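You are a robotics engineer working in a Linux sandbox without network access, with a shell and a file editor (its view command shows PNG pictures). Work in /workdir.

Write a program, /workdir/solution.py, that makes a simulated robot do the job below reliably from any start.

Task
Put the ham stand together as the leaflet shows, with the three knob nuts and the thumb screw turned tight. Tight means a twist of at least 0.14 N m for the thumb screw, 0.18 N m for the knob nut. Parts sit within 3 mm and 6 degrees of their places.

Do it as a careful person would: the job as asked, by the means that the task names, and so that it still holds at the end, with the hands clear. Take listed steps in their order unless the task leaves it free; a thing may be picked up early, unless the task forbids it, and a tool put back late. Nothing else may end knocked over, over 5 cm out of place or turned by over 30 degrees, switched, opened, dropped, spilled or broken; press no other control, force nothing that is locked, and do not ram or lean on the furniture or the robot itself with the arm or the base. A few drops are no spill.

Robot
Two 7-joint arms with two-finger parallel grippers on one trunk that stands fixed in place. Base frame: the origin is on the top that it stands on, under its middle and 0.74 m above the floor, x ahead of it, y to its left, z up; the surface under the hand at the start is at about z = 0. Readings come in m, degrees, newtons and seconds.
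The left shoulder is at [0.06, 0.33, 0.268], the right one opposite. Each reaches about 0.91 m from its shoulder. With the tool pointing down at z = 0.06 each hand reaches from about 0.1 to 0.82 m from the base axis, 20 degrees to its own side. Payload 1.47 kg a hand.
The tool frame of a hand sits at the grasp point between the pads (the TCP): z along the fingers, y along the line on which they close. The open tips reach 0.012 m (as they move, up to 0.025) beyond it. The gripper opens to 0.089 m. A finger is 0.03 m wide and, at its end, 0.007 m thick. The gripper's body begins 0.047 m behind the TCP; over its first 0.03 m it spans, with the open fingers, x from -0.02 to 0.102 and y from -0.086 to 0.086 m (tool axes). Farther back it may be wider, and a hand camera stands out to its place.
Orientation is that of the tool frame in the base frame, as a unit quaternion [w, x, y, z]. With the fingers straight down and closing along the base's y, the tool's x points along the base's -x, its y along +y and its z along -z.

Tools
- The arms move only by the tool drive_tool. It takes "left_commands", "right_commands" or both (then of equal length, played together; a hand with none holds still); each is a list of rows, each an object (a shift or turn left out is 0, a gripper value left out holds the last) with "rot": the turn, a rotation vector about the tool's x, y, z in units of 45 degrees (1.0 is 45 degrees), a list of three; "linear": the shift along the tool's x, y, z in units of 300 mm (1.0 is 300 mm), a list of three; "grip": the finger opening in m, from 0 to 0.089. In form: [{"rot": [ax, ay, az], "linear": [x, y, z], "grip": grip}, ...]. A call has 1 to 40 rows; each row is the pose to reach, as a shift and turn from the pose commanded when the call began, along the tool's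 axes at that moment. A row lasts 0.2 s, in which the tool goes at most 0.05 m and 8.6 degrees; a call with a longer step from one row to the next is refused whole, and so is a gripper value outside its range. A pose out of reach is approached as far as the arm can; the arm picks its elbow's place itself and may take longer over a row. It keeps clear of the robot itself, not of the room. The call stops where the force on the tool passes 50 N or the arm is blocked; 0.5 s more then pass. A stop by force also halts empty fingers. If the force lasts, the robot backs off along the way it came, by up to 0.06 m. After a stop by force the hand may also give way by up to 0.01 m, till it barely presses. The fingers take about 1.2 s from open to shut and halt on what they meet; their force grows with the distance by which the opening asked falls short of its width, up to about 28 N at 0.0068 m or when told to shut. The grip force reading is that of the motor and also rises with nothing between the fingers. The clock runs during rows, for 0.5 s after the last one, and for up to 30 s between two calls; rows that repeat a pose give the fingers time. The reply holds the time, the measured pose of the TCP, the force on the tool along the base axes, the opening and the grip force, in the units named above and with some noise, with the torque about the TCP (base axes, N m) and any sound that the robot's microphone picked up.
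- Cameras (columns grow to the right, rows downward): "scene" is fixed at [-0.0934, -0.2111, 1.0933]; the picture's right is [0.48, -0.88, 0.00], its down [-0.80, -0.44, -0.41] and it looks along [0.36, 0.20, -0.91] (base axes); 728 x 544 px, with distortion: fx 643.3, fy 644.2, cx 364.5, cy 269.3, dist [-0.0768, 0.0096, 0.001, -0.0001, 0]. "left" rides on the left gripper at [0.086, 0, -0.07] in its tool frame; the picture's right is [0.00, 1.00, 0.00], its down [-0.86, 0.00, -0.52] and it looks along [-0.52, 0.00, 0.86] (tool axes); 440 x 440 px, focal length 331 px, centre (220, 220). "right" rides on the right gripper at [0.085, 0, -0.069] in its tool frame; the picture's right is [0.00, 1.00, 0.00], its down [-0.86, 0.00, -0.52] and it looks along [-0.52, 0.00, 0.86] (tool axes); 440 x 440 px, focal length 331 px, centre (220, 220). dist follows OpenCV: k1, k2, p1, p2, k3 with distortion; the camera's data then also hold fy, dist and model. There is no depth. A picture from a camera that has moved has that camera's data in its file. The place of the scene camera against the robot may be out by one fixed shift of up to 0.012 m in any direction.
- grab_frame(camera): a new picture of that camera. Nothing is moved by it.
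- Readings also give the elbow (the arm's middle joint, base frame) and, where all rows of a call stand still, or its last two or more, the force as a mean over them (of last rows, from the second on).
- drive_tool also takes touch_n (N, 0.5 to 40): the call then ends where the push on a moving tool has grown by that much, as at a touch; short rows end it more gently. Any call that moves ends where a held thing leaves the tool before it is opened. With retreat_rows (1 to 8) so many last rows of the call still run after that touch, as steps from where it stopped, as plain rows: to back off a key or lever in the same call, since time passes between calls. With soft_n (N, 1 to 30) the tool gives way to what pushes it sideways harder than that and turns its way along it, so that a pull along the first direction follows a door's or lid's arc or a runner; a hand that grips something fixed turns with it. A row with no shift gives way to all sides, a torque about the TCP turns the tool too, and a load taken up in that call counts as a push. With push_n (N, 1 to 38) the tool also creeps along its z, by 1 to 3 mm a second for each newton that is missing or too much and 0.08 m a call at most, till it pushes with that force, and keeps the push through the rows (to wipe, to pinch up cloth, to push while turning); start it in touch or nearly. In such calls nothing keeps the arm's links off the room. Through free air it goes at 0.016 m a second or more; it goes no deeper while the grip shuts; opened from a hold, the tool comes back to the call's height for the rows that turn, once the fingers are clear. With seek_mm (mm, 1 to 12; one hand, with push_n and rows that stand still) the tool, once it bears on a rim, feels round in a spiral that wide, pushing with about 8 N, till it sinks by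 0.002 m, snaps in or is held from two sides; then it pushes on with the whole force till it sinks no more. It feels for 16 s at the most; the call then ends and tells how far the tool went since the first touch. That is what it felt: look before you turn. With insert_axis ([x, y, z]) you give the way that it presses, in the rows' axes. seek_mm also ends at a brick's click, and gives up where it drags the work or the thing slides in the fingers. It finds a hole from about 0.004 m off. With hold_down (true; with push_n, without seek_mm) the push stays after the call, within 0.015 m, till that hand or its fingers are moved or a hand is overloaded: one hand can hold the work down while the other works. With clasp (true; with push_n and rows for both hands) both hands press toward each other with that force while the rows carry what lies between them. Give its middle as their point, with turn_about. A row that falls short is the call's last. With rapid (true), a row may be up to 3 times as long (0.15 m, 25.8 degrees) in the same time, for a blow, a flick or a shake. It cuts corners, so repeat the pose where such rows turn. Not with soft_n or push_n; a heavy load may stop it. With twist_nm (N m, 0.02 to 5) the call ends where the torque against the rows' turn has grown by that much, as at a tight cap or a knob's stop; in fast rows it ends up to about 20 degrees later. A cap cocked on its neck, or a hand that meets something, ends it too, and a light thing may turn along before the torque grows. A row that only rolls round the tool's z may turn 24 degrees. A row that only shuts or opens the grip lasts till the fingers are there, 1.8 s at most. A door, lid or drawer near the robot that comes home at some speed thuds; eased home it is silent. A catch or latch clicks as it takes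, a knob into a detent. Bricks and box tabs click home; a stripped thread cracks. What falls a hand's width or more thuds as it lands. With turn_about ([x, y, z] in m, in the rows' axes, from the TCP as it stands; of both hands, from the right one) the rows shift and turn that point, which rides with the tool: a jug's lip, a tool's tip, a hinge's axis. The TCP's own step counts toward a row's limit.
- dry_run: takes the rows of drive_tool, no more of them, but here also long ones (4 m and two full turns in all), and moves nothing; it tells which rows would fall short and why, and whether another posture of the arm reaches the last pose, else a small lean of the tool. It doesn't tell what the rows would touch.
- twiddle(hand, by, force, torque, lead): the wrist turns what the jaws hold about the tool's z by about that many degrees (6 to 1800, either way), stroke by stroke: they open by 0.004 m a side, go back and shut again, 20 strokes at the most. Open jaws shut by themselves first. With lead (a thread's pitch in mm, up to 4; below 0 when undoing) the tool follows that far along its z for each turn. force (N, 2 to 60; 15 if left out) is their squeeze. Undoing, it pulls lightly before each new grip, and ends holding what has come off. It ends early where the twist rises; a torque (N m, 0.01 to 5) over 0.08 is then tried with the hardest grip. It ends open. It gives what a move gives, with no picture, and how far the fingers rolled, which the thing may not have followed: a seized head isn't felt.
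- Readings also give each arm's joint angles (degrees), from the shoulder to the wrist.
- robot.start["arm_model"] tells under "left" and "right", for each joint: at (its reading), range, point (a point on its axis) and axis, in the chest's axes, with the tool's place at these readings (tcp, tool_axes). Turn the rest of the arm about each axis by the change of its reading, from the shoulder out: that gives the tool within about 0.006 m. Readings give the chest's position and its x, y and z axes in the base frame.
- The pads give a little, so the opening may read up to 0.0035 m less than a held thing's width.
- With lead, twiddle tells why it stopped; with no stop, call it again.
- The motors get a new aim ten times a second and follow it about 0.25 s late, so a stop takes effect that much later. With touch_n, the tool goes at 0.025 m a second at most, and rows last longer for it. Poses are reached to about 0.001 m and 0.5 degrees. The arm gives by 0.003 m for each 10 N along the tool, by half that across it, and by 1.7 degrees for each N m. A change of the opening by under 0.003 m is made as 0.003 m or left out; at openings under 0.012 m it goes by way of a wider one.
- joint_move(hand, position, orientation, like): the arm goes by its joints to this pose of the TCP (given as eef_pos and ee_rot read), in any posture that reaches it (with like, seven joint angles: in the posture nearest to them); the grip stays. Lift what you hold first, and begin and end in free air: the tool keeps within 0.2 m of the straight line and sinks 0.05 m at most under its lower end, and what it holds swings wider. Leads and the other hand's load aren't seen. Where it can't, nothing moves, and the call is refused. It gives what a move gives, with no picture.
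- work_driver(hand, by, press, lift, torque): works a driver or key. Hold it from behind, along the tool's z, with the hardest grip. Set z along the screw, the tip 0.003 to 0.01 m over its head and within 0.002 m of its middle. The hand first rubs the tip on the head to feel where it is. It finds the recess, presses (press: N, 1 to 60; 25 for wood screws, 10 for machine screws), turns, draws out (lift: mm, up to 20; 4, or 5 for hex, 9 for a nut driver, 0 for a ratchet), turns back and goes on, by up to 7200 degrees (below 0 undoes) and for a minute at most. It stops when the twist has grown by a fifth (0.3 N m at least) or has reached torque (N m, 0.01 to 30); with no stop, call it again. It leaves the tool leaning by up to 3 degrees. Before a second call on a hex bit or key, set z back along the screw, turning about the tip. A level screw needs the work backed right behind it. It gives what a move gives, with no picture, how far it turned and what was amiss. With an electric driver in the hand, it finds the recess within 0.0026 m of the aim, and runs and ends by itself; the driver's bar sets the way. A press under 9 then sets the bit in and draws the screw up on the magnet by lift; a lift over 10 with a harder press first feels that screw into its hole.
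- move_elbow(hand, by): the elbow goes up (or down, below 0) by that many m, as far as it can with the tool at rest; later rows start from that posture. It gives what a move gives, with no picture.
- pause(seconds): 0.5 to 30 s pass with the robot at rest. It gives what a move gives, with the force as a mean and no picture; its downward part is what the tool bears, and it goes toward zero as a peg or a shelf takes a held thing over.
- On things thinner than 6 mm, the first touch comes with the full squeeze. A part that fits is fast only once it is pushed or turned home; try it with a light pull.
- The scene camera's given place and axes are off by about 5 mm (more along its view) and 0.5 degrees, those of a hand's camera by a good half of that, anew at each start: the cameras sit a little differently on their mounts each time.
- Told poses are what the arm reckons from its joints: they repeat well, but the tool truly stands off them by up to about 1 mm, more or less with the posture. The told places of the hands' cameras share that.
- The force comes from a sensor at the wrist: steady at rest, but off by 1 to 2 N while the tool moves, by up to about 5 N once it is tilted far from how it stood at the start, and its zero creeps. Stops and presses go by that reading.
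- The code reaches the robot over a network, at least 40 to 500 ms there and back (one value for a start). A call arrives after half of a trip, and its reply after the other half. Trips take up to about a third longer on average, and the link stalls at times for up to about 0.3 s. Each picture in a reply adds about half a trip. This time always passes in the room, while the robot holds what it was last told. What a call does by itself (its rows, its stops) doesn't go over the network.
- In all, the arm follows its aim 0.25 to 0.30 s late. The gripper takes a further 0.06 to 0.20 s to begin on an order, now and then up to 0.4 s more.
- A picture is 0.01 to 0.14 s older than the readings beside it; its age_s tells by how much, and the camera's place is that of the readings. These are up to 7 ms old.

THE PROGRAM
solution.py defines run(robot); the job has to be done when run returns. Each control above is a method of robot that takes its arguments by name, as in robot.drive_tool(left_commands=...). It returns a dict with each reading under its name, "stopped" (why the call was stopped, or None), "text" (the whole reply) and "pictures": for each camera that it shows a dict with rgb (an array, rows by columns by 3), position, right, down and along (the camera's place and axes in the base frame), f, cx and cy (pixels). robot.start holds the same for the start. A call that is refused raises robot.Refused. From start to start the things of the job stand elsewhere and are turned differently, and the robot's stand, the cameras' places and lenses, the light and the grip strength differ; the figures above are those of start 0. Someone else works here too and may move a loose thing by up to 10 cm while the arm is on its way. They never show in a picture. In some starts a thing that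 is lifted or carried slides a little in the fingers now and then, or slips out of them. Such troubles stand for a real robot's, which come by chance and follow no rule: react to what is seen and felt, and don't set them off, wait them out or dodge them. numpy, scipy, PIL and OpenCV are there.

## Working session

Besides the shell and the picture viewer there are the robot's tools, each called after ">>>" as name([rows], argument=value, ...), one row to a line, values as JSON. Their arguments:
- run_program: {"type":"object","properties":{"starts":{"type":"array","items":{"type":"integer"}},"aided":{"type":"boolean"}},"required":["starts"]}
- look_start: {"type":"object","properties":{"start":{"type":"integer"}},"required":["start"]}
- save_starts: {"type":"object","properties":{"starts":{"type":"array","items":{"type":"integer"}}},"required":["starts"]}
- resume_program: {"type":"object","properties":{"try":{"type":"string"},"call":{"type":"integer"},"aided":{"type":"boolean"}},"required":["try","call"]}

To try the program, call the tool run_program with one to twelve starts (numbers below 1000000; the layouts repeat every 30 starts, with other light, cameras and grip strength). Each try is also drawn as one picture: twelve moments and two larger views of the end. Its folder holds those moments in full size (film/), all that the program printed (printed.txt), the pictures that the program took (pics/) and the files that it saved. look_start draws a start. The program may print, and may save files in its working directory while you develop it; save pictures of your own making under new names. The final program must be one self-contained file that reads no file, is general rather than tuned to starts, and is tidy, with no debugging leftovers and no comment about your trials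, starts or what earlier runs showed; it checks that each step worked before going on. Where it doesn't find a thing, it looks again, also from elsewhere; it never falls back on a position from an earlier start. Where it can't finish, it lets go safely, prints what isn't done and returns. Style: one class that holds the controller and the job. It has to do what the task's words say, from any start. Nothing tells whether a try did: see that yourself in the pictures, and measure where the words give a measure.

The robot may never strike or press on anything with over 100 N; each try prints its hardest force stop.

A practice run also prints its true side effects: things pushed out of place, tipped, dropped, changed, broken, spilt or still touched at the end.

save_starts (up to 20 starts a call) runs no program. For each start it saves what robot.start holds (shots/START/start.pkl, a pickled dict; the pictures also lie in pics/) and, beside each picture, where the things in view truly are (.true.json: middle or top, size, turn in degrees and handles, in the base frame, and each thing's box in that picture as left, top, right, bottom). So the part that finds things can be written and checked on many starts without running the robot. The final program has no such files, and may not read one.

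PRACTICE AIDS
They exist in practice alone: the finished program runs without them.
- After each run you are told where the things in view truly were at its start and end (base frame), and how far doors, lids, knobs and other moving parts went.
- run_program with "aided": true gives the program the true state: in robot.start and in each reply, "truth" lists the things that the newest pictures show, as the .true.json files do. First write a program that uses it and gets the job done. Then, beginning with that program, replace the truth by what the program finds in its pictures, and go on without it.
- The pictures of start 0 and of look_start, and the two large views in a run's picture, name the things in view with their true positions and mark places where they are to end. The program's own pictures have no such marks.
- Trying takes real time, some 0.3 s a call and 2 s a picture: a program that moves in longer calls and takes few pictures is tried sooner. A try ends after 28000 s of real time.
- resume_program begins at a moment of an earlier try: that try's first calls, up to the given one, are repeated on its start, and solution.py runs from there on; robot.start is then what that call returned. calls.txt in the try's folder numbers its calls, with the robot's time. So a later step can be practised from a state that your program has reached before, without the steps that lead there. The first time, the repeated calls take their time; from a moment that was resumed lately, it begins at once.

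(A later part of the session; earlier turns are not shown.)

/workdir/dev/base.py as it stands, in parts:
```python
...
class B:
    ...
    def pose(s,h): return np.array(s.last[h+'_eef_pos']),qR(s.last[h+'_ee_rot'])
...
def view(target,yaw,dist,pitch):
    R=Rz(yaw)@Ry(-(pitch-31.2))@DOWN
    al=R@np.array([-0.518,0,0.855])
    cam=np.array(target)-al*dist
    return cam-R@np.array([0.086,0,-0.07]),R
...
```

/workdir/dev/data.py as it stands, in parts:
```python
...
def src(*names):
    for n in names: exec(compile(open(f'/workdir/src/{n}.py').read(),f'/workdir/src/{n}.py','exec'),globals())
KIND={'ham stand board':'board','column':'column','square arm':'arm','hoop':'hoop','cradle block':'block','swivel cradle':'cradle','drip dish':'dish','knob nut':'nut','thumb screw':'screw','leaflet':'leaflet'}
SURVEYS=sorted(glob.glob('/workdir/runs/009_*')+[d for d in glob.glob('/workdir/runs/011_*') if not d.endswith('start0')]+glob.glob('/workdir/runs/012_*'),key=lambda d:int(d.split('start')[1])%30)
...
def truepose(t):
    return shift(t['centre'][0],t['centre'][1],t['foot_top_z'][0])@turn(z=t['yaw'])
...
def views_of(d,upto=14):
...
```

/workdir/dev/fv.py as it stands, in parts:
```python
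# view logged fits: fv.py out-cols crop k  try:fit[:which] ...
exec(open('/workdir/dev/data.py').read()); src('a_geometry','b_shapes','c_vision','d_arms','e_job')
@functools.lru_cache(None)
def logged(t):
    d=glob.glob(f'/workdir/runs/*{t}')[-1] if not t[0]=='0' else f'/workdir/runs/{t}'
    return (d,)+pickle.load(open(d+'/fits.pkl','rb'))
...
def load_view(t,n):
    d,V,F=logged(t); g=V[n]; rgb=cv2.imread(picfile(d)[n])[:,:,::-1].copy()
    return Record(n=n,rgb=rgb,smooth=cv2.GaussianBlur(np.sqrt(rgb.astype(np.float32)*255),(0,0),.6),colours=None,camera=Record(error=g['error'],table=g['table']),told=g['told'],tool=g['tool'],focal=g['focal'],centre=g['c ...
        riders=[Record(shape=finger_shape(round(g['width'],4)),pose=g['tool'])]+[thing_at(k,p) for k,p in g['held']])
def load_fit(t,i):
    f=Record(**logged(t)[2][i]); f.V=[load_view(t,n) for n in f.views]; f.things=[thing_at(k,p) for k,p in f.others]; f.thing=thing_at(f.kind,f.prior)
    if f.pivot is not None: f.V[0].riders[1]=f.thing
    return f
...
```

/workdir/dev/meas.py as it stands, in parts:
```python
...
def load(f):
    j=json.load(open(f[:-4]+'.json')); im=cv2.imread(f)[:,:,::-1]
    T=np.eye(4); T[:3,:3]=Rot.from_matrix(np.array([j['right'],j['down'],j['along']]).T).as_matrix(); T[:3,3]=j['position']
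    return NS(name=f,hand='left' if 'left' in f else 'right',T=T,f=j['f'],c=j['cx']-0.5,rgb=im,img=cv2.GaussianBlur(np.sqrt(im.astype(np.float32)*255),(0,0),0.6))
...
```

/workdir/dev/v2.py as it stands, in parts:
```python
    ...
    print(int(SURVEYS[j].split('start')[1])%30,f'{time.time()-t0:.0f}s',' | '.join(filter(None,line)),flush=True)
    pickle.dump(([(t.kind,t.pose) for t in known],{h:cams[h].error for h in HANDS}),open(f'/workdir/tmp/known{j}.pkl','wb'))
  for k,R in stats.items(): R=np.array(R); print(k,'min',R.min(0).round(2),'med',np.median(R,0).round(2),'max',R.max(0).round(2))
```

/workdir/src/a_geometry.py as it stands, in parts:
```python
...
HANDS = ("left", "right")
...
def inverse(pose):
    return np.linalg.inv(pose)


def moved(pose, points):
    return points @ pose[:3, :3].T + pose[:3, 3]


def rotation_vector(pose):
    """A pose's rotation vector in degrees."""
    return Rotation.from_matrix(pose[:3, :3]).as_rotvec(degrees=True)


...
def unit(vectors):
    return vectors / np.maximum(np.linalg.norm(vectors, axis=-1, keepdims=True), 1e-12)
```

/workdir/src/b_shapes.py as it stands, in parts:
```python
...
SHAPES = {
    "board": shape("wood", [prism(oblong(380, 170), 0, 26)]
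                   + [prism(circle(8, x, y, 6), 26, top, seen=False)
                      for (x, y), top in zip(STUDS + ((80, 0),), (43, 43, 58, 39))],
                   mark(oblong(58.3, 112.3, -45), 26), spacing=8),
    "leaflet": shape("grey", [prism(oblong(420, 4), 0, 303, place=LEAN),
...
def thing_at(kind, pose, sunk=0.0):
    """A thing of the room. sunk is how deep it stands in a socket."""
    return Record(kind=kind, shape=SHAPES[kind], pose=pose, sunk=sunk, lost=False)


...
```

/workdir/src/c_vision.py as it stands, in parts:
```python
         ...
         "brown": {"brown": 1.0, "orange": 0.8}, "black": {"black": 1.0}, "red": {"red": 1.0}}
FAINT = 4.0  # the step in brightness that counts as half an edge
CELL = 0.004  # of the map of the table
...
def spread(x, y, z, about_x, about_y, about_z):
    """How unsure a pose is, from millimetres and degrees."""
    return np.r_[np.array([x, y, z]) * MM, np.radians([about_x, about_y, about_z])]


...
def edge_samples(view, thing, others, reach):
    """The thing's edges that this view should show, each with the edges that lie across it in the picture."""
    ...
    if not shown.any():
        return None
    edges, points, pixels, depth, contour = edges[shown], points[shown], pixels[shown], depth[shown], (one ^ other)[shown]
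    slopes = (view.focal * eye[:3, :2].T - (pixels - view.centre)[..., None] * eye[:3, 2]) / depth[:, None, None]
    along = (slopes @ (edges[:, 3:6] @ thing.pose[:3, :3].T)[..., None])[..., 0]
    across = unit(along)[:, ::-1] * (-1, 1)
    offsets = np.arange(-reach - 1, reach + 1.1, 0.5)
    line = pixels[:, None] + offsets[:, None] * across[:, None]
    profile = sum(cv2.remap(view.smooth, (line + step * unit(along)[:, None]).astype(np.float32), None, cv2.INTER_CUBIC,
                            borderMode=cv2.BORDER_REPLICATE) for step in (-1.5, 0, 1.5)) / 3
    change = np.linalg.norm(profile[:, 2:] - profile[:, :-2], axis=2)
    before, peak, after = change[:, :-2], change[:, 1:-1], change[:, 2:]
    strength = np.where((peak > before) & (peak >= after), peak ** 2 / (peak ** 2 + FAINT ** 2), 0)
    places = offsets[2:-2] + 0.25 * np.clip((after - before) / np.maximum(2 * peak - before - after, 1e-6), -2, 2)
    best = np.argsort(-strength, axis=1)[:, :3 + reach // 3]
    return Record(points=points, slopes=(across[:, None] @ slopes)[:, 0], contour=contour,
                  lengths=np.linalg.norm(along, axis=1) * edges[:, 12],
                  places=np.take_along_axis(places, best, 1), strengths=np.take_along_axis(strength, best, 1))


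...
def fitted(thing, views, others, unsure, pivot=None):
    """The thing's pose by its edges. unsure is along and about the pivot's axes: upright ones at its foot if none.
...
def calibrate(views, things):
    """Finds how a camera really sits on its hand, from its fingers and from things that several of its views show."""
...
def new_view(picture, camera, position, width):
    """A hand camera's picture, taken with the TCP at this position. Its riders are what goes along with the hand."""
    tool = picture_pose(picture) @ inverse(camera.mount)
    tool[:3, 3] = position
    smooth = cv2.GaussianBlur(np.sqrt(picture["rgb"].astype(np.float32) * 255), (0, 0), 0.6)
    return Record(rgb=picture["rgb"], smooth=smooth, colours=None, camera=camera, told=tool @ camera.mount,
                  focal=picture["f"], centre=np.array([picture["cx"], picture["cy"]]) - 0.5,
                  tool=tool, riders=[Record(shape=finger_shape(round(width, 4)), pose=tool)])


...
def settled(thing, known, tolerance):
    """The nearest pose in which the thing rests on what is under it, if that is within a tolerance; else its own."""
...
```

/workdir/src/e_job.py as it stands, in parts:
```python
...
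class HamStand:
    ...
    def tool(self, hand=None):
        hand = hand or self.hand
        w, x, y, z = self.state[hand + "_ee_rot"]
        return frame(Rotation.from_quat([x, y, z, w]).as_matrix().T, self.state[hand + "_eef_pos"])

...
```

View /workdir/tmp/a.png

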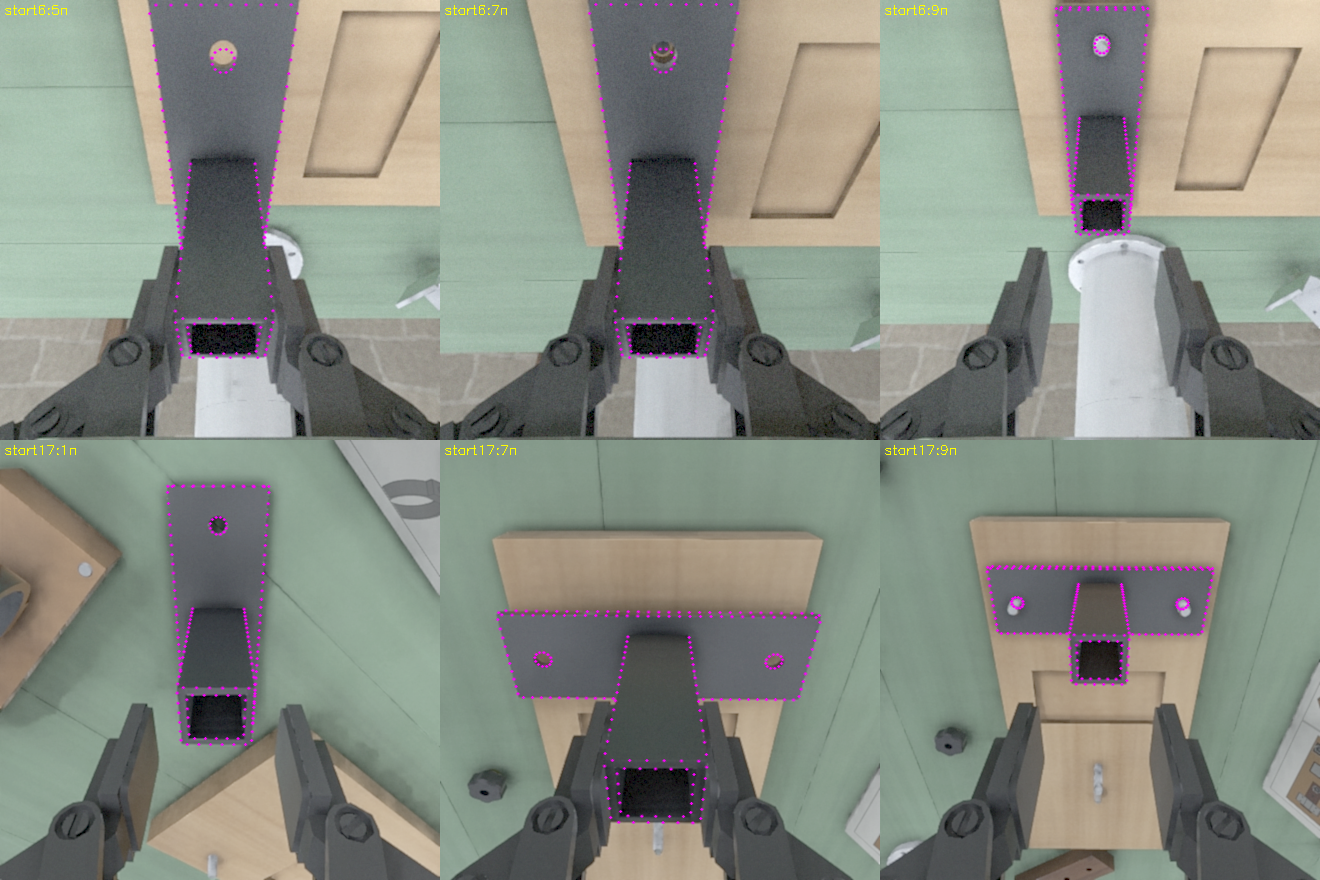

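```bash
cd /workdir; export OMP_NUM_THREADS=1 OPENBLAS_NUM_THREADS=1; cat > dev/t4.py <<'E'
exec(open('/workdir/dev/fv.py').read().split("if __name__")[0])
T=('013_start17','013_start19','013_start6','013_start2')
def regamma(v,g): v.smooth=cv2.GaussianBlur(((v.rgb.astype(np.float32)/128)**g*128/g),(0,0),.6)
def terr(f,pose):
    sh=SHAPES[f.kind]; c=moved(pose,sh.middle); C=[t for t in f.truth if KIND.get(t['name'])==f.kind]
    t=min(C,key=lambda t:math.dist(t['centre'],c)); return (c-t['centre'])*1000
if __name__=='__main__':
  for kind in ('column','board'):
    FS=[load_fit(t,i) for t in T for i,f in enumerate(logged(t)[2]) if f['kind']==kind and f['pose'] is not None and f['pivot'] is None]
    for g in (.5,1,1.5,2.2):
        E=[];S=[]
        for f in FS:
            for v in f.V: regamma(v,g)
            r=fitted(thing_at(kind,f.pose),f.V,f.things,spread(3,3,3,.05,.05,1)); E.append(terr(f,r.pose)[2]); S.append(r.support)
        print(kind,g,'z %.2f sd %.2f'%(np.mean(E),np.std(E)),'sup %.3f'%np.mean(S),np.round(E,1)[:16])
E
python3 dev/t4.py
```

```text
column 0.5 z -1.62 sd 0.41 sup 0.849 [-0.9 -2.  -1.7 -1.7 -1.7 -1.2 -1.8 -1.7 -1.7 -1.5 -2.8 -1.4 -1.6 -1.5
 -1.5 -1.9]
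column 1 z -1.39 sd 0.37 sup 0.797 [-0.8 -1.9 -1.5 -1.6 -1.4 -1.1 -1.8 -1.6 -1.6 -1.4 -0.6 -1.2 -1.5 -1.4
 -1.5 -1.8]
column 1.5 z -1.24 sd 0.39 sup 0.713 [-0.6 -1.4 -1.4 -1.6 -1.  -1.  -1.7 -1.5 -1.5 -1.3 -0.4 -1.  -1.4 -1.2
 -1.4 -1.8]
column 2.2 z -1.08 sd 0.43 sup 0.556 [-0.3 -1.3 -1.3 -1.5 -0.9 -0.8 -1.6 -1.3 -1.4 -1.2 -0.2 -0.8 -1.3 -1.
 -1.3 -1.7]
board 0.5 z -0.27 sd 0.30 sup 0.936 [ 0.5  0.3  0.  -0.2 -0.4 -0.4 -0.3  0.  -0.2 -0.5  0.2 -0.1 -0.2 -0.3
 -0.3 -0.5]
board 1 z -0.39 sd 0.29 sup 0.931 [ 0.3  0.1  0.  -0.2 -0.5 -0.4 -0.3 -0.  -0.3 -0.5 -0.7 -0.7 -0.9 -0.3
 -0.3 -0.5]
board 1.5 z -0.46 sd 0.29 sup 0.926 [ 0.1 -0.  -0.  -0.3 -0.6 -0.5 -0.4 -0.  -0.3 -0.6 -0.8 -0.7 -0.9 -1.
 -0.3 -0.6]
board 2.2 z -0.54 sd 0.28 sup 0.915 [-0.1 -0.2 -0.1 -0.4 -0.7 -0.6 -0.5 -0.1 -0.4 -0.6 -0.9 -0.8 -1.  -1.
 -0.4 -0.6]
```

```bash
cd /workdir; export OMP_NUM_THREADS=1 OPENBLAS_NUM_THREADS=1; cp -r src tmp/src_v1; python3 - <<'E'
s=open('src/c_vision.py').read()
old=s[s.index("    profile = sum(cv2.remap(view.smooth"):s.index("    places = offsets[2:-2]")]
new='''    light = sum(cv2.remap(view.light, (line + step * unit(along)[:, None]).astype(np.float32), None, cv2.INTER_CUBIC,
                          borderMode=cv2.BORDER_REPLICATE) for step in (-1.5, 0, 1.5)).clip(0) / 3
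    change, felt = (np.linalg.norm(profile[:, 2:] - profile[:, :-2], axis=2) for profile in (light, light ** 0.23))
    before, peak, after = change[:, :-2], change[:, 1:-1], change[:, 2:]
    strength = np.where((peak > before) & (peak >= after), 1 - FAINT ** 2 / (felt[:, 1:-1] ** 2 + FAINT ** 2), 0)
'''
s=s.replace(old,new)
s=s.replace("np.maximum(2 * peak - before - after, 1e-6)","np.maximum(2 * peak - before - after, 1e-9)")
s=s.replace("FAINT = 4.0  # the step in brightness that counts as half an edge","FAINT = 0.016  # the step in felt brightness that counts as half an edge")
s=s.replace('''    smooth = cv2.GaussianBlur(np.sqrt(picture["rgb"].astype(np.float32) * 255), (0, 0), 0.6)
    return Record(rgb=picture["rgb"], smooth=smooth,''','''    light = cv2.GaussianBlur((picture["rgb"].astype(np.float32) / 255) ** 2.2, (0, 0), 0.6)
    return Record(rgb=picture["rgb"], light=light,''')
open('src/c_vision.py','w').write(s)
s=open('dev/fv.py').read()
s=s.replace("smooth=cv2.GaussianBlur(np.sqrt(rgb.astype(np.float32)*255),(0,0),.6)","light=cv2.GaussianBlur((rgb.astype(np.float32)/255)**2.2,(0,0),.6)")
open('dev/fv.py','w').write(s)
E
cat > dev/t5.py <<'E'
# residuals of each finger outline, after calibration against surveys; and free-z errors
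exec(open('/workdir/dev/data.py').read()); src('a_geometry','b_shapes','c_vision','d_arms','e_job')
np.set_printoptions(precision=2,suppress=True,linewidth=200)
R=[];Z=[];CE=[]
for j in eval(sys.argv[1]):
    d=SURVEYS[j]; V,cams,T=views_of(d); n=int(d.split('start')[1])
    H={'board':.058,'column':.085,'block':.02}
    TH=[thing_at(KIND[t['name']],truepose(t)) for t in T if KIND.get(t['name']) in H]
    K=[thing_at(k,P) for k,P in pickle.load(open(f'/workdir/tmp/known{j}.pkl','rb'))[0][3:] if k in('tray','rack','leaflet')]
    for t in K: t.pose=settled(t,[],1)
    for h in HANDS:
        own=[v for v in V if v.hand==h]; calibrate(own,TH+K); calibrate(own,TH+K); CE.append(np.r_[cams[h].error[:3,3]*1000,rotation_vector(cams[h].error)])
        rr=[]
        for v in own:
            s=edge_samples(v,v.riders[0],[],3); k=(s.strengths*np.exp(-.5*s.places**2)).argmax(1); r=s.places[np.arange(len(k)),k]
            loc=moved(inverse(v.tool),s.points)*1000; out=np.c_[loc,r*np.sign((s.slopes@v.tool[:3,:3])[:,1]*loc[:,1]),r*np.sign((s.slopes@v.tool[:3,:3])[:,2])]
            R.append(out[np.abs(r)<1.5])
        for t in TH:
            f=fitted(t,own,TH+K,spread(3,3,3,.05,.05,1))
            if f.length>300: Z.append((t.kind,f.pose[2,3]*1000))
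R=np.vstack(R); print('cam mean',np.mean(CE,0),'sd',np.std(CE,0))
for k in ('board','column','block'): z=[b for a,b in Z if a==k]; print(k,len(z),np.median(z).round(2),np.std(z).round(2))
ay=np.abs(R[:,1])-44.4
for name,m,c in (('inner long',(R[:,0]<-13.9),3),('inner tip',(ay<1)&(R[:,0]>-13),3),('tip',(np.abs(R[:,0]-14.3)<.05),4),('outer',(R[:,0]>14.9),3)):
    key={'inner long':2,'inner tip':0,'tip':1,'outer':2}[name]; q=np.abs(R[m,key]) if key==1 else R[m,key]; mid=np.median(q)
    print(name,m.sum(),'%.2f %.2f sd %.2f'%(np.median(R[m,c][q<mid]),np.median(R[m,c][q>=mid]),R[m,c].std()))
E
python3 dev/t5.py 'range(0,27)'
```

```text
cam mean [-0.65 -0.12  0.12  0.05  0.02 -0.02] sd [1.65 1.77 3.12 0.15 0.17 0.19]
board 54 -0.22 0.35
column 31 -0.44 0.73
block 48 -0.25 0.59
inner long 7593 -0.12 -0.10 sd 0.14
inner tip 5598 0.00 -0.03 sd 0.19
tip 0 nan nan sd nan
outer 3427 0.24 0.20 sd 0.21
numpy/_core/fromnumeric.py:3860: RuntimeWarning: Mean of empty slice.
  return _methods._mean(a, axis=axis, dtype=dtype,
numpy/_core/_methods.py:144: RuntimeWarning: invalid value encountered in scalar divide
  ret = ret.dtype.type(ret / rcount)
numpy/_core/_methods.py:222: RuntimeWarning: Degrees of freedom <= 0 for slice
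  ret = _var(a, axis=axis, dtype=dtype, out=out, ddof=ddof,
numpy/_core/_methods.py:180: RuntimeWarning: invalid value encountered in divide
  arrmean = um.true_divide(arrmean, div, out=arrmean,
numpy/_core/_methods.py:214: RuntimeWarning: invalid value encountered in scalar divide
  ret = ret.dtype.type(ret / rcount)
```

```bash
cd /workdir; ls; wc -l src/*.py dev/*; cat src/a_geometry.py src/b_shapes.py
```

```text
dev
pics
runs
shots
solution.py
src
start0
tmp
    84 src/a_geometry.py
   195 src/b_shapes.py
   366 src/c_vision.py
   198 src/d_arms.py
   654 src/e_job.py
    86 dev/base.py
     8 dev/build.sh
    30 dev/c1.py
    12 dev/c2.py
    21 dev/c3.py
     9 dev/c4.py
    13 dev/c5.py
    25 dev/c6.py
    42 dev/data.py
    71 dev/debug.py
    18 dev/e1.py
    37 dev/e2.py
    33 dev/e3.py
    20 dev/e4.py
    17 dev/e5.py
    30 dev/e6.py
    25 dev/e7.py
    61 dev/fake.py
    29 dev/fv.py
    11 dev/k1.py
    23 dev/kin.py
    38 dev/m1.py
    54 dev/m2.py
    10 dev/m3.py
    16 dev/map.py
    90 dev/meas.py
    22 dev/ov.py
    17 dev/sheet.py
    21 dev/t1.py
    25 dev/t2.py
    13 dev/t3.py
    15 dev/t4.py
    26 dev/t5.py
     7 dev/v1.py
    35 dev/v2.py
    10 dev/v3.py
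    27 dev/v4.py
    41 dev/v5.py
     6 dev/v6.py
    14 dev/v7.py
  2605 total
"""Puts the ham stand together as its leaflet shows.

The hand cameras find each part by its outline and its edges. A part is picked with a grip that
also fits at its place (by way of the table if there is none), set in by touch and checked by eye.
Poses are 4 x 4 matrices in the base frame, in metres; shapes are written in millimetres.
"""
import functools
import itertools
import math
from types import SimpleNamespace as Record

import cv2
import numpy as np
from scipy import fft
from scipy.spatial import ConvexHull
from scipy.spatial.transform import Rotation

MM = 0.001
HANDS = ("left", "right")
EYE = np.eye(4)


# ------------------------------------------------------------------------------------------ poses

def shift(x=0.0, y=0.0, z=0.0):
    pose = np.eye(4)
    pose[:3, 3] = x, y, z
    return pose


def turn(x=0.0, y=0.0, z=0.0):
    """The pose of a rotation vector in degrees."""
    pose = np.eye(4)
    pose[:3, :3] = cv2.Rodrigues(np.radians([x, y, z]))[0]
    return pose


def frame(axes, origin):
    """The pose with these three axes, made exactly square."""
    left, _, right = np.linalg.svd(np.transpose(axes))
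    pose = shift(*origin)
    pose[:3, :3] = left @ right
    return pose


def inverse(pose):
    return np.linalg.inv(pose)


def moved(pose, points):
    return points @ pose[:3, :3].T + pose[:3, 3]


def rotation_vector(pose):
    """A pose's rotation vector in degrees."""
    return Rotation.from_matrix(pose[:3, :3]).as_rotvec(degrees=True)


def apart(one, other):
    """The distance and the angle between two poses."""
    step = inverse(one) @ other
    return np.linalg.norm(step[:3, 3]), np.linalg.norm(rotation_vector(step))


def heading(pose):
    return math.degrees(math.atan2(pose[1, 0], pose[0, 0]))


def swung(pose, point, degrees):
    """The pose turned about the upright line through a point."""
    return shift(*point) @ turn(z=degrees) @ shift(*-point) @ pose


def between(one, other, count):
    """Poses that lead in a straight line to the other pose, without the first."""
    step = inverse(one) @ other
    spin = rotation_vector(step)
    return [one @ shift(*step[:3, 3] * k / count) @ turn(*spin * k / count) for k in range(1, count + 1)]


def unit(vectors):
    return vectors / np.maximum(np.linalg.norm(vectors, axis=-1, keepdims=True), 1e-12)


# ----------------------------------------------------------------------------------------- shapes

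def oblong(width, length, x=0.0, y=0.0):
    return np.array([[-1, -1], [1, -1], [1, 1], [-1, 1]]) * (width / 2, length / 2) + (x, y)


def circle(diameter, x=0.0, y=0.0, sides=12, lobe=0.0):
    angle = np.arange(sides) * 2 * np.pi / sides
    radius = diameter / 2 - lobe * np.cos(6 * angle)
    return np.c_[x + radius * np.cos(angle), y + radius * np.sin(angle)]


def level(outline, z):
    return np.c_[outline, np.full(len(outline), z)] * MM


def prism(outline, low, high, top=None, place=EYE, seen=True, plain=True):
    """A convex solid between two level outlines.

    seen tells whether its edges show as modelled, plain whether it has the thing's main colour.
    """
    below = moved(place, level(outline, low))
    above = moved(place, level(outline if top is None else top, high))
    sides = unit(np.cross(np.roll(below, -1, 0) - below, above - below))
    up = place[:3, 2]
    normals = np.vstack([sides, -up, up])
    planes = np.c_[normals, -(normals * np.vstack([below, below[0], above[0]])).sum(1)]
    edges = []
    for k in range(len(below) if seen else 0):
        edges += [(below[k - 1], below[k], sides[k - 1], -up), (above[k - 1], above[k], sides[k - 1], up),
                  (below[k], above[k], sides[k - 1], sides[k])]
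    rings = [np.array([below[k - 1], below[k], above[k], above[k - 1]]) for k in range(len(below))] + [below, above]
    faces = [(ring, normal, plain) for ring, normal in zip(rings, [*np.roll(sides, 1, 0), -up, up])]
    return Record(corners=np.vstack([below, above]), planes=planes, edges=edges, faces=faces)


def mark(outline, z, facing=1):
    """The edges of a figure on a level face, such as the mouth of a hole."""
    points, normal = level(outline, z), np.array([0.0, 0.0, facing])
    return [(points[k - 1], points[k], normal, normal) for k in range(len(points))]


def holes(places, low, high):
    rims = [circle(diameter, x, y) for diameter, x, y in places]
    return [edge for rim in rims for edge in mark(rim, high) + mark(rim, low, -1)]


def depth_outside(planes, points):
    """How far each point lies outside each convex solid (below 0: inside)."""
    flat = planes.reshape(-1, 4)
    return (points @ flat[:, :3].T + flat[:, 3]).reshape(len(points), *planes.shape[:2]).max(2)


def shape(colour, solids, marks=(), rests=((0, 0, -1),), turns=1, spacing=5.0):
    """A thing made of convex solids.

    rests are the directions that can point down when it lies loose; turns is how often it looks
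    alike in one turn about its z. Its edges are kept as samples: point, direction, the normals of
    the two faces, the length stood for, and whether the edge shows only as a contour.
    """
    most = max(len(solid.planes) for solid in solids)
    planes = np.array([np.resize(solid.planes, (most, 4)) for solid in solids])
    samples = []
    for start, end, one, other in [edge for solid in solids for edge in solid.edges] + list(marks):
        length = np.linalg.norm(end - start)
        count = max(1, round(length / (spacing * MM)))
        for along in (np.arange(count) + 0.5) / count:
            samples.append(np.r_[start + along * (end - start), unit(end - start), one, other,
                                 length / count, 0.8 < one @ other < 0.9999])
    samples = np.array(samples)
    for own, other in ((samples[:, 6:9], samples[:, 9:12]), (samples[:, 9:12], samples[:, 6:9])):
        inward = unit((own * other).sum(1, keepdims=True) * own - other)
        probes = samples[:, :3] + 0.2 * MM * own + 0.4 * MM * inward
        samples[depth_outside(planes, probes).min(1) < 0, 12] = 0
    samples = samples[samples[:, 12] > 0]
    corners = np.vstack([solid.corners for solid in solids])
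    middle = (corners.min(0) + corners.max(0)) / 2
    hull = ConvexHull(corners).equations
    lying = []
    for down in rests:
        face = hull[np.argmax(hull[:, :3] @ unit(np.array(down, float)))]
        across = unit(np.eye(3)[np.argmin(np.abs(face[:2]) + (0, 1e-3))])
        across = unit(across - face[:3] * (across @ face[:3]))
        pose = inverse(frame([across, np.cross(-face[:3], across), -face[:3]], middle))
        lying.append(shift(z=-moved(pose, corners)[:, 2].min()) @ pose)
    rings, normals, plain = zip(*[face for solid in solids for face in solid.faces])
    return Record(colour=colour, solids=[solid.corners for solid in solids], planes=planes, edges=samples,
                  corners=corners, middle=middle, radius=np.linalg.norm(corners - middle, axis=1).max(),
                  rings=np.vstack(rings), ends=np.cumsum([0] + [len(ring) for ring in rings]),
                  centres=np.array([ring.mean(0) for ring in rings]), normals=np.array(normals),
                  plain=np.array(plain), rests=lying, turns=turns)


def pin(diameter, length, plain=True):
    """A round pin whose lower end is tapered."""
    return [prism(circle(diameter - 2.5), 0, 2, circle(diameter), seen=False, plain=plain),
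            prism(circle(diameter), 2, length, plain=plain)]


ACROSS = frame([(0, 1, 0), (0, 0, 1), (1, 0, 0)], (0, 0, 0))  # outlines in y and z, drawn out along x


def hoop_shape():
    outer, inner = circle(78.2, 0, 69.5, 24), circle(70.0, 0, 69.5, 24)
    ring = [prism(np.array([outer[k - 1], outer[k], inner[k], inner[k - 1]]), -11, 11, place=ACROSS)
            for k in range(24)]
    return shape("black", ring + [prism(oblong(22, 26), 104.5, 114), prism(oblong(22, 26), 26, 34.5),
                                  prism(oblong(14, 14), 0, 26)],
                 mark(circle(8.2), 114), [(1, 0, 0)], turns=2)


def cradle_shape():
    wing = np.array([[14.6, 26], [49.6, 58], [46.9, 61], [13.1, 30]])
    base = np.array([[-14.6, 26], [14.6, 26], [13.1, 30], [-13.1, 30]])
    sheet = [prism(part, -22, 22, place=ACROSS) for part in (wing, base, wing[::-1] * (-1, 1))]
    return shape("mirror", sheet + [prism(circle(24), 19, 26)] + pin(12, 19),
                 rests=[(0, 0, -1), (0, 1, -0.8), (1, 0, 0), (0, 0, 1)], turns=2)


def dish_shape():
    outer, inner = oblong(55.6, 109.6), oblong(51, 105)
    walls = [prism(np.array([outer[k - 1], outer[k], inner[k], inner[k - 1]]), 2, 24) for k in range(4)]
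    return shape("mirror", walls + [prism(outer, 0, 2)], rests=[(0, 0, -1), (0, 0, 1), (0, 1, 0)], turns=2, spacing=7)


def knob(low, high):
    """A six-lobed head; only its round core hides what lies behind it."""
    head = prism(circle(29.4, sides=36, lobe=1.0), low, high)
    head.planes = prism(circle(27), low, high).planes
    return head


STUDS = ((-135, -60), (-135, 60), (40, 0))
LEAN = shift(y=-0.095) @ turn(x=-30)
SHAPES = {
    "board": shape("wood", [prism(oblong(380, 170), 0, 26)]
                   + [prism(circle(8, x, y, 6), 26, top, seen=False)
                      for (x, y), top in zip(STUDS + ((80, 0),), (43, 43, 58, 39))],
                   mark(oblong(58.3, 112.3, -45), 26), spacing=8),
    "leaflet": shape("grey", [prism(oblong(420, 4), 0, 303, place=LEAN),
                               prism(oblong(420, 190), 0, 1, seen=False)], spacing=15),
    "rack": shape("orange", [prism(oblong(170, 60), 0, 32)], turns=2, spacing=8),
    "tray": shape("orange", [prism(oblong(200, 60), 0, 24)], mark(circle(14, 35), 24) + mark(circle(10, -70), 24),
                  spacing=8),
    "column": shape("black", [prism(oblong(50, 156), 0, 5), prism(oblong(30, 30), 5, 85)],
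                    holes([(8.8, 0, -60), (8.8, 0, 60)], 0, 5) + mark(oblong(23, 23), 85),
                    [(0, 0, -1), (1, 0, 0.13), (0, 1, 0.8)], turns=2),
    "block": shape("brown", [prism(oblong(150, 50), 0, 20)], holes([(9, -50, 0), (9, -10, 0), (13, 45, 0)], 0, 20),
                   [(0, 0, -1), (0, 1, 0)]),
    "cradle": cradle_shape(),
    "arm": shape("mirror", [prism(oblong(22, 22), 0, 125)], mark(oblong(15, 15), 125) + mark(oblong(15, 15), 0, -1),
                 [(0, 0, -1), (1, 0, 0)], turns=4, spacing=4),
    "hoop": hoop_shape(),
    "dish": dish_shape(),
    "nut": shape("black", [knob(5, 19), prism(circle(17), 0, 5, plain=False)], holes([(8.2, 0, 0)], 0, 19),
                 [(0, 0, -1), (0, 0, 1), (0, 1, 0)], turns=6),
    "screw": shape("red", [knob(24, 38), prism(circle(16), 19, 24, plain=False)] + pin(8, 19, plain=False),
                   rests=[(0, 0, -1), (0, 1, -0.5), (0, 1, 0), (0, 0, 1)], turns=6),
    "pole": shape("black", [prism(circle(96), 0, 85), prism(oblong(175, 60, -23), 85, 120),
                            prism(circle(40, -15), 120, 900, circle(40, -230))], spacing=50),
    "mount": shape("grey", [prism(circle(132), 0, 15), prism(circle(100), 15, 150), prism(circle(125), 150, 330),
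                            prism(oblong(50, 60, -65), 15, 60)], spacing=50),
}


def thing_at(kind, pose, sunk=0.0):
    """A thing of the room. sunk is how deep it stands in a socket."""
    return Record(kind=kind, shape=SHAPES[kind], pose=pose, sunk=sunk, lost=False)


def finger_reach(width):
    """How far the fingertips stand beyond the TCP at this opening."""
    return math.sqrt(0.055 ** 2 - (width / 2 - 0.009) ** 2) - 0.0299


def knuckle(width):
    """Where the outer knuckle's elbow is, as the tool's y and z."""
    return np.interp(width, (0, 0.031, 0.089), (0.045, 0.056, 0.077)), np.interp(width, (0, 0.031, 0.089), (-0.04, -0.046, -0.069))


@functools.lru_cache(maxsize=64)
def finger_shape(width):
    """Both fingers in the tool frame, with the edges that the hand's own camera sees against the room."""
    inner, tip = width / 2 / MM, finger_reach(width) / MM
    outline = np.array([[(-14, -0.18, -33), (-14, -0.18, -6)], [(-10, -0.18, -1.75), (9, -0.18, -1.75)],
                        [(14.3, 2.8, -0.7), (14.3, 5.6, -0.7)], [(15, 7.65, -16), (15, 7.65, -4)]]) + (0, inner, tip)
    seen = unit(np.array([1.0, 0.0, -1.0]))
    solids = []
    for side in (EYE, turn(z=180)):
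        solids += [prism(oblong(28, 7.6, 0, inner + 3.7), tip - 39, tip - 1.6, place=side, seen=False),
                   prism(oblong(30, 16, 0, inner + 9), tip - 48, tip - 5, oblong(18, 10, 0, inner + 6), side, seen=False),
                   prism(oblong(30, 5.5, 0, inner + 4.9), tip - 39, tip - 0.7, place=side, seen=False),
                   prism(oblong(34, 50, 0, knuckle(width)[0] / MM - 15), tip - 72, tip - 41, oblong(32, 17, 0, inner + 10.5),
                         side, seen=False)]
    return shape("black", solids, [(*line * (MM, side * MM, MM), seen, seen) for line in outline for side in (1, -1)], spacing=1.5)
```

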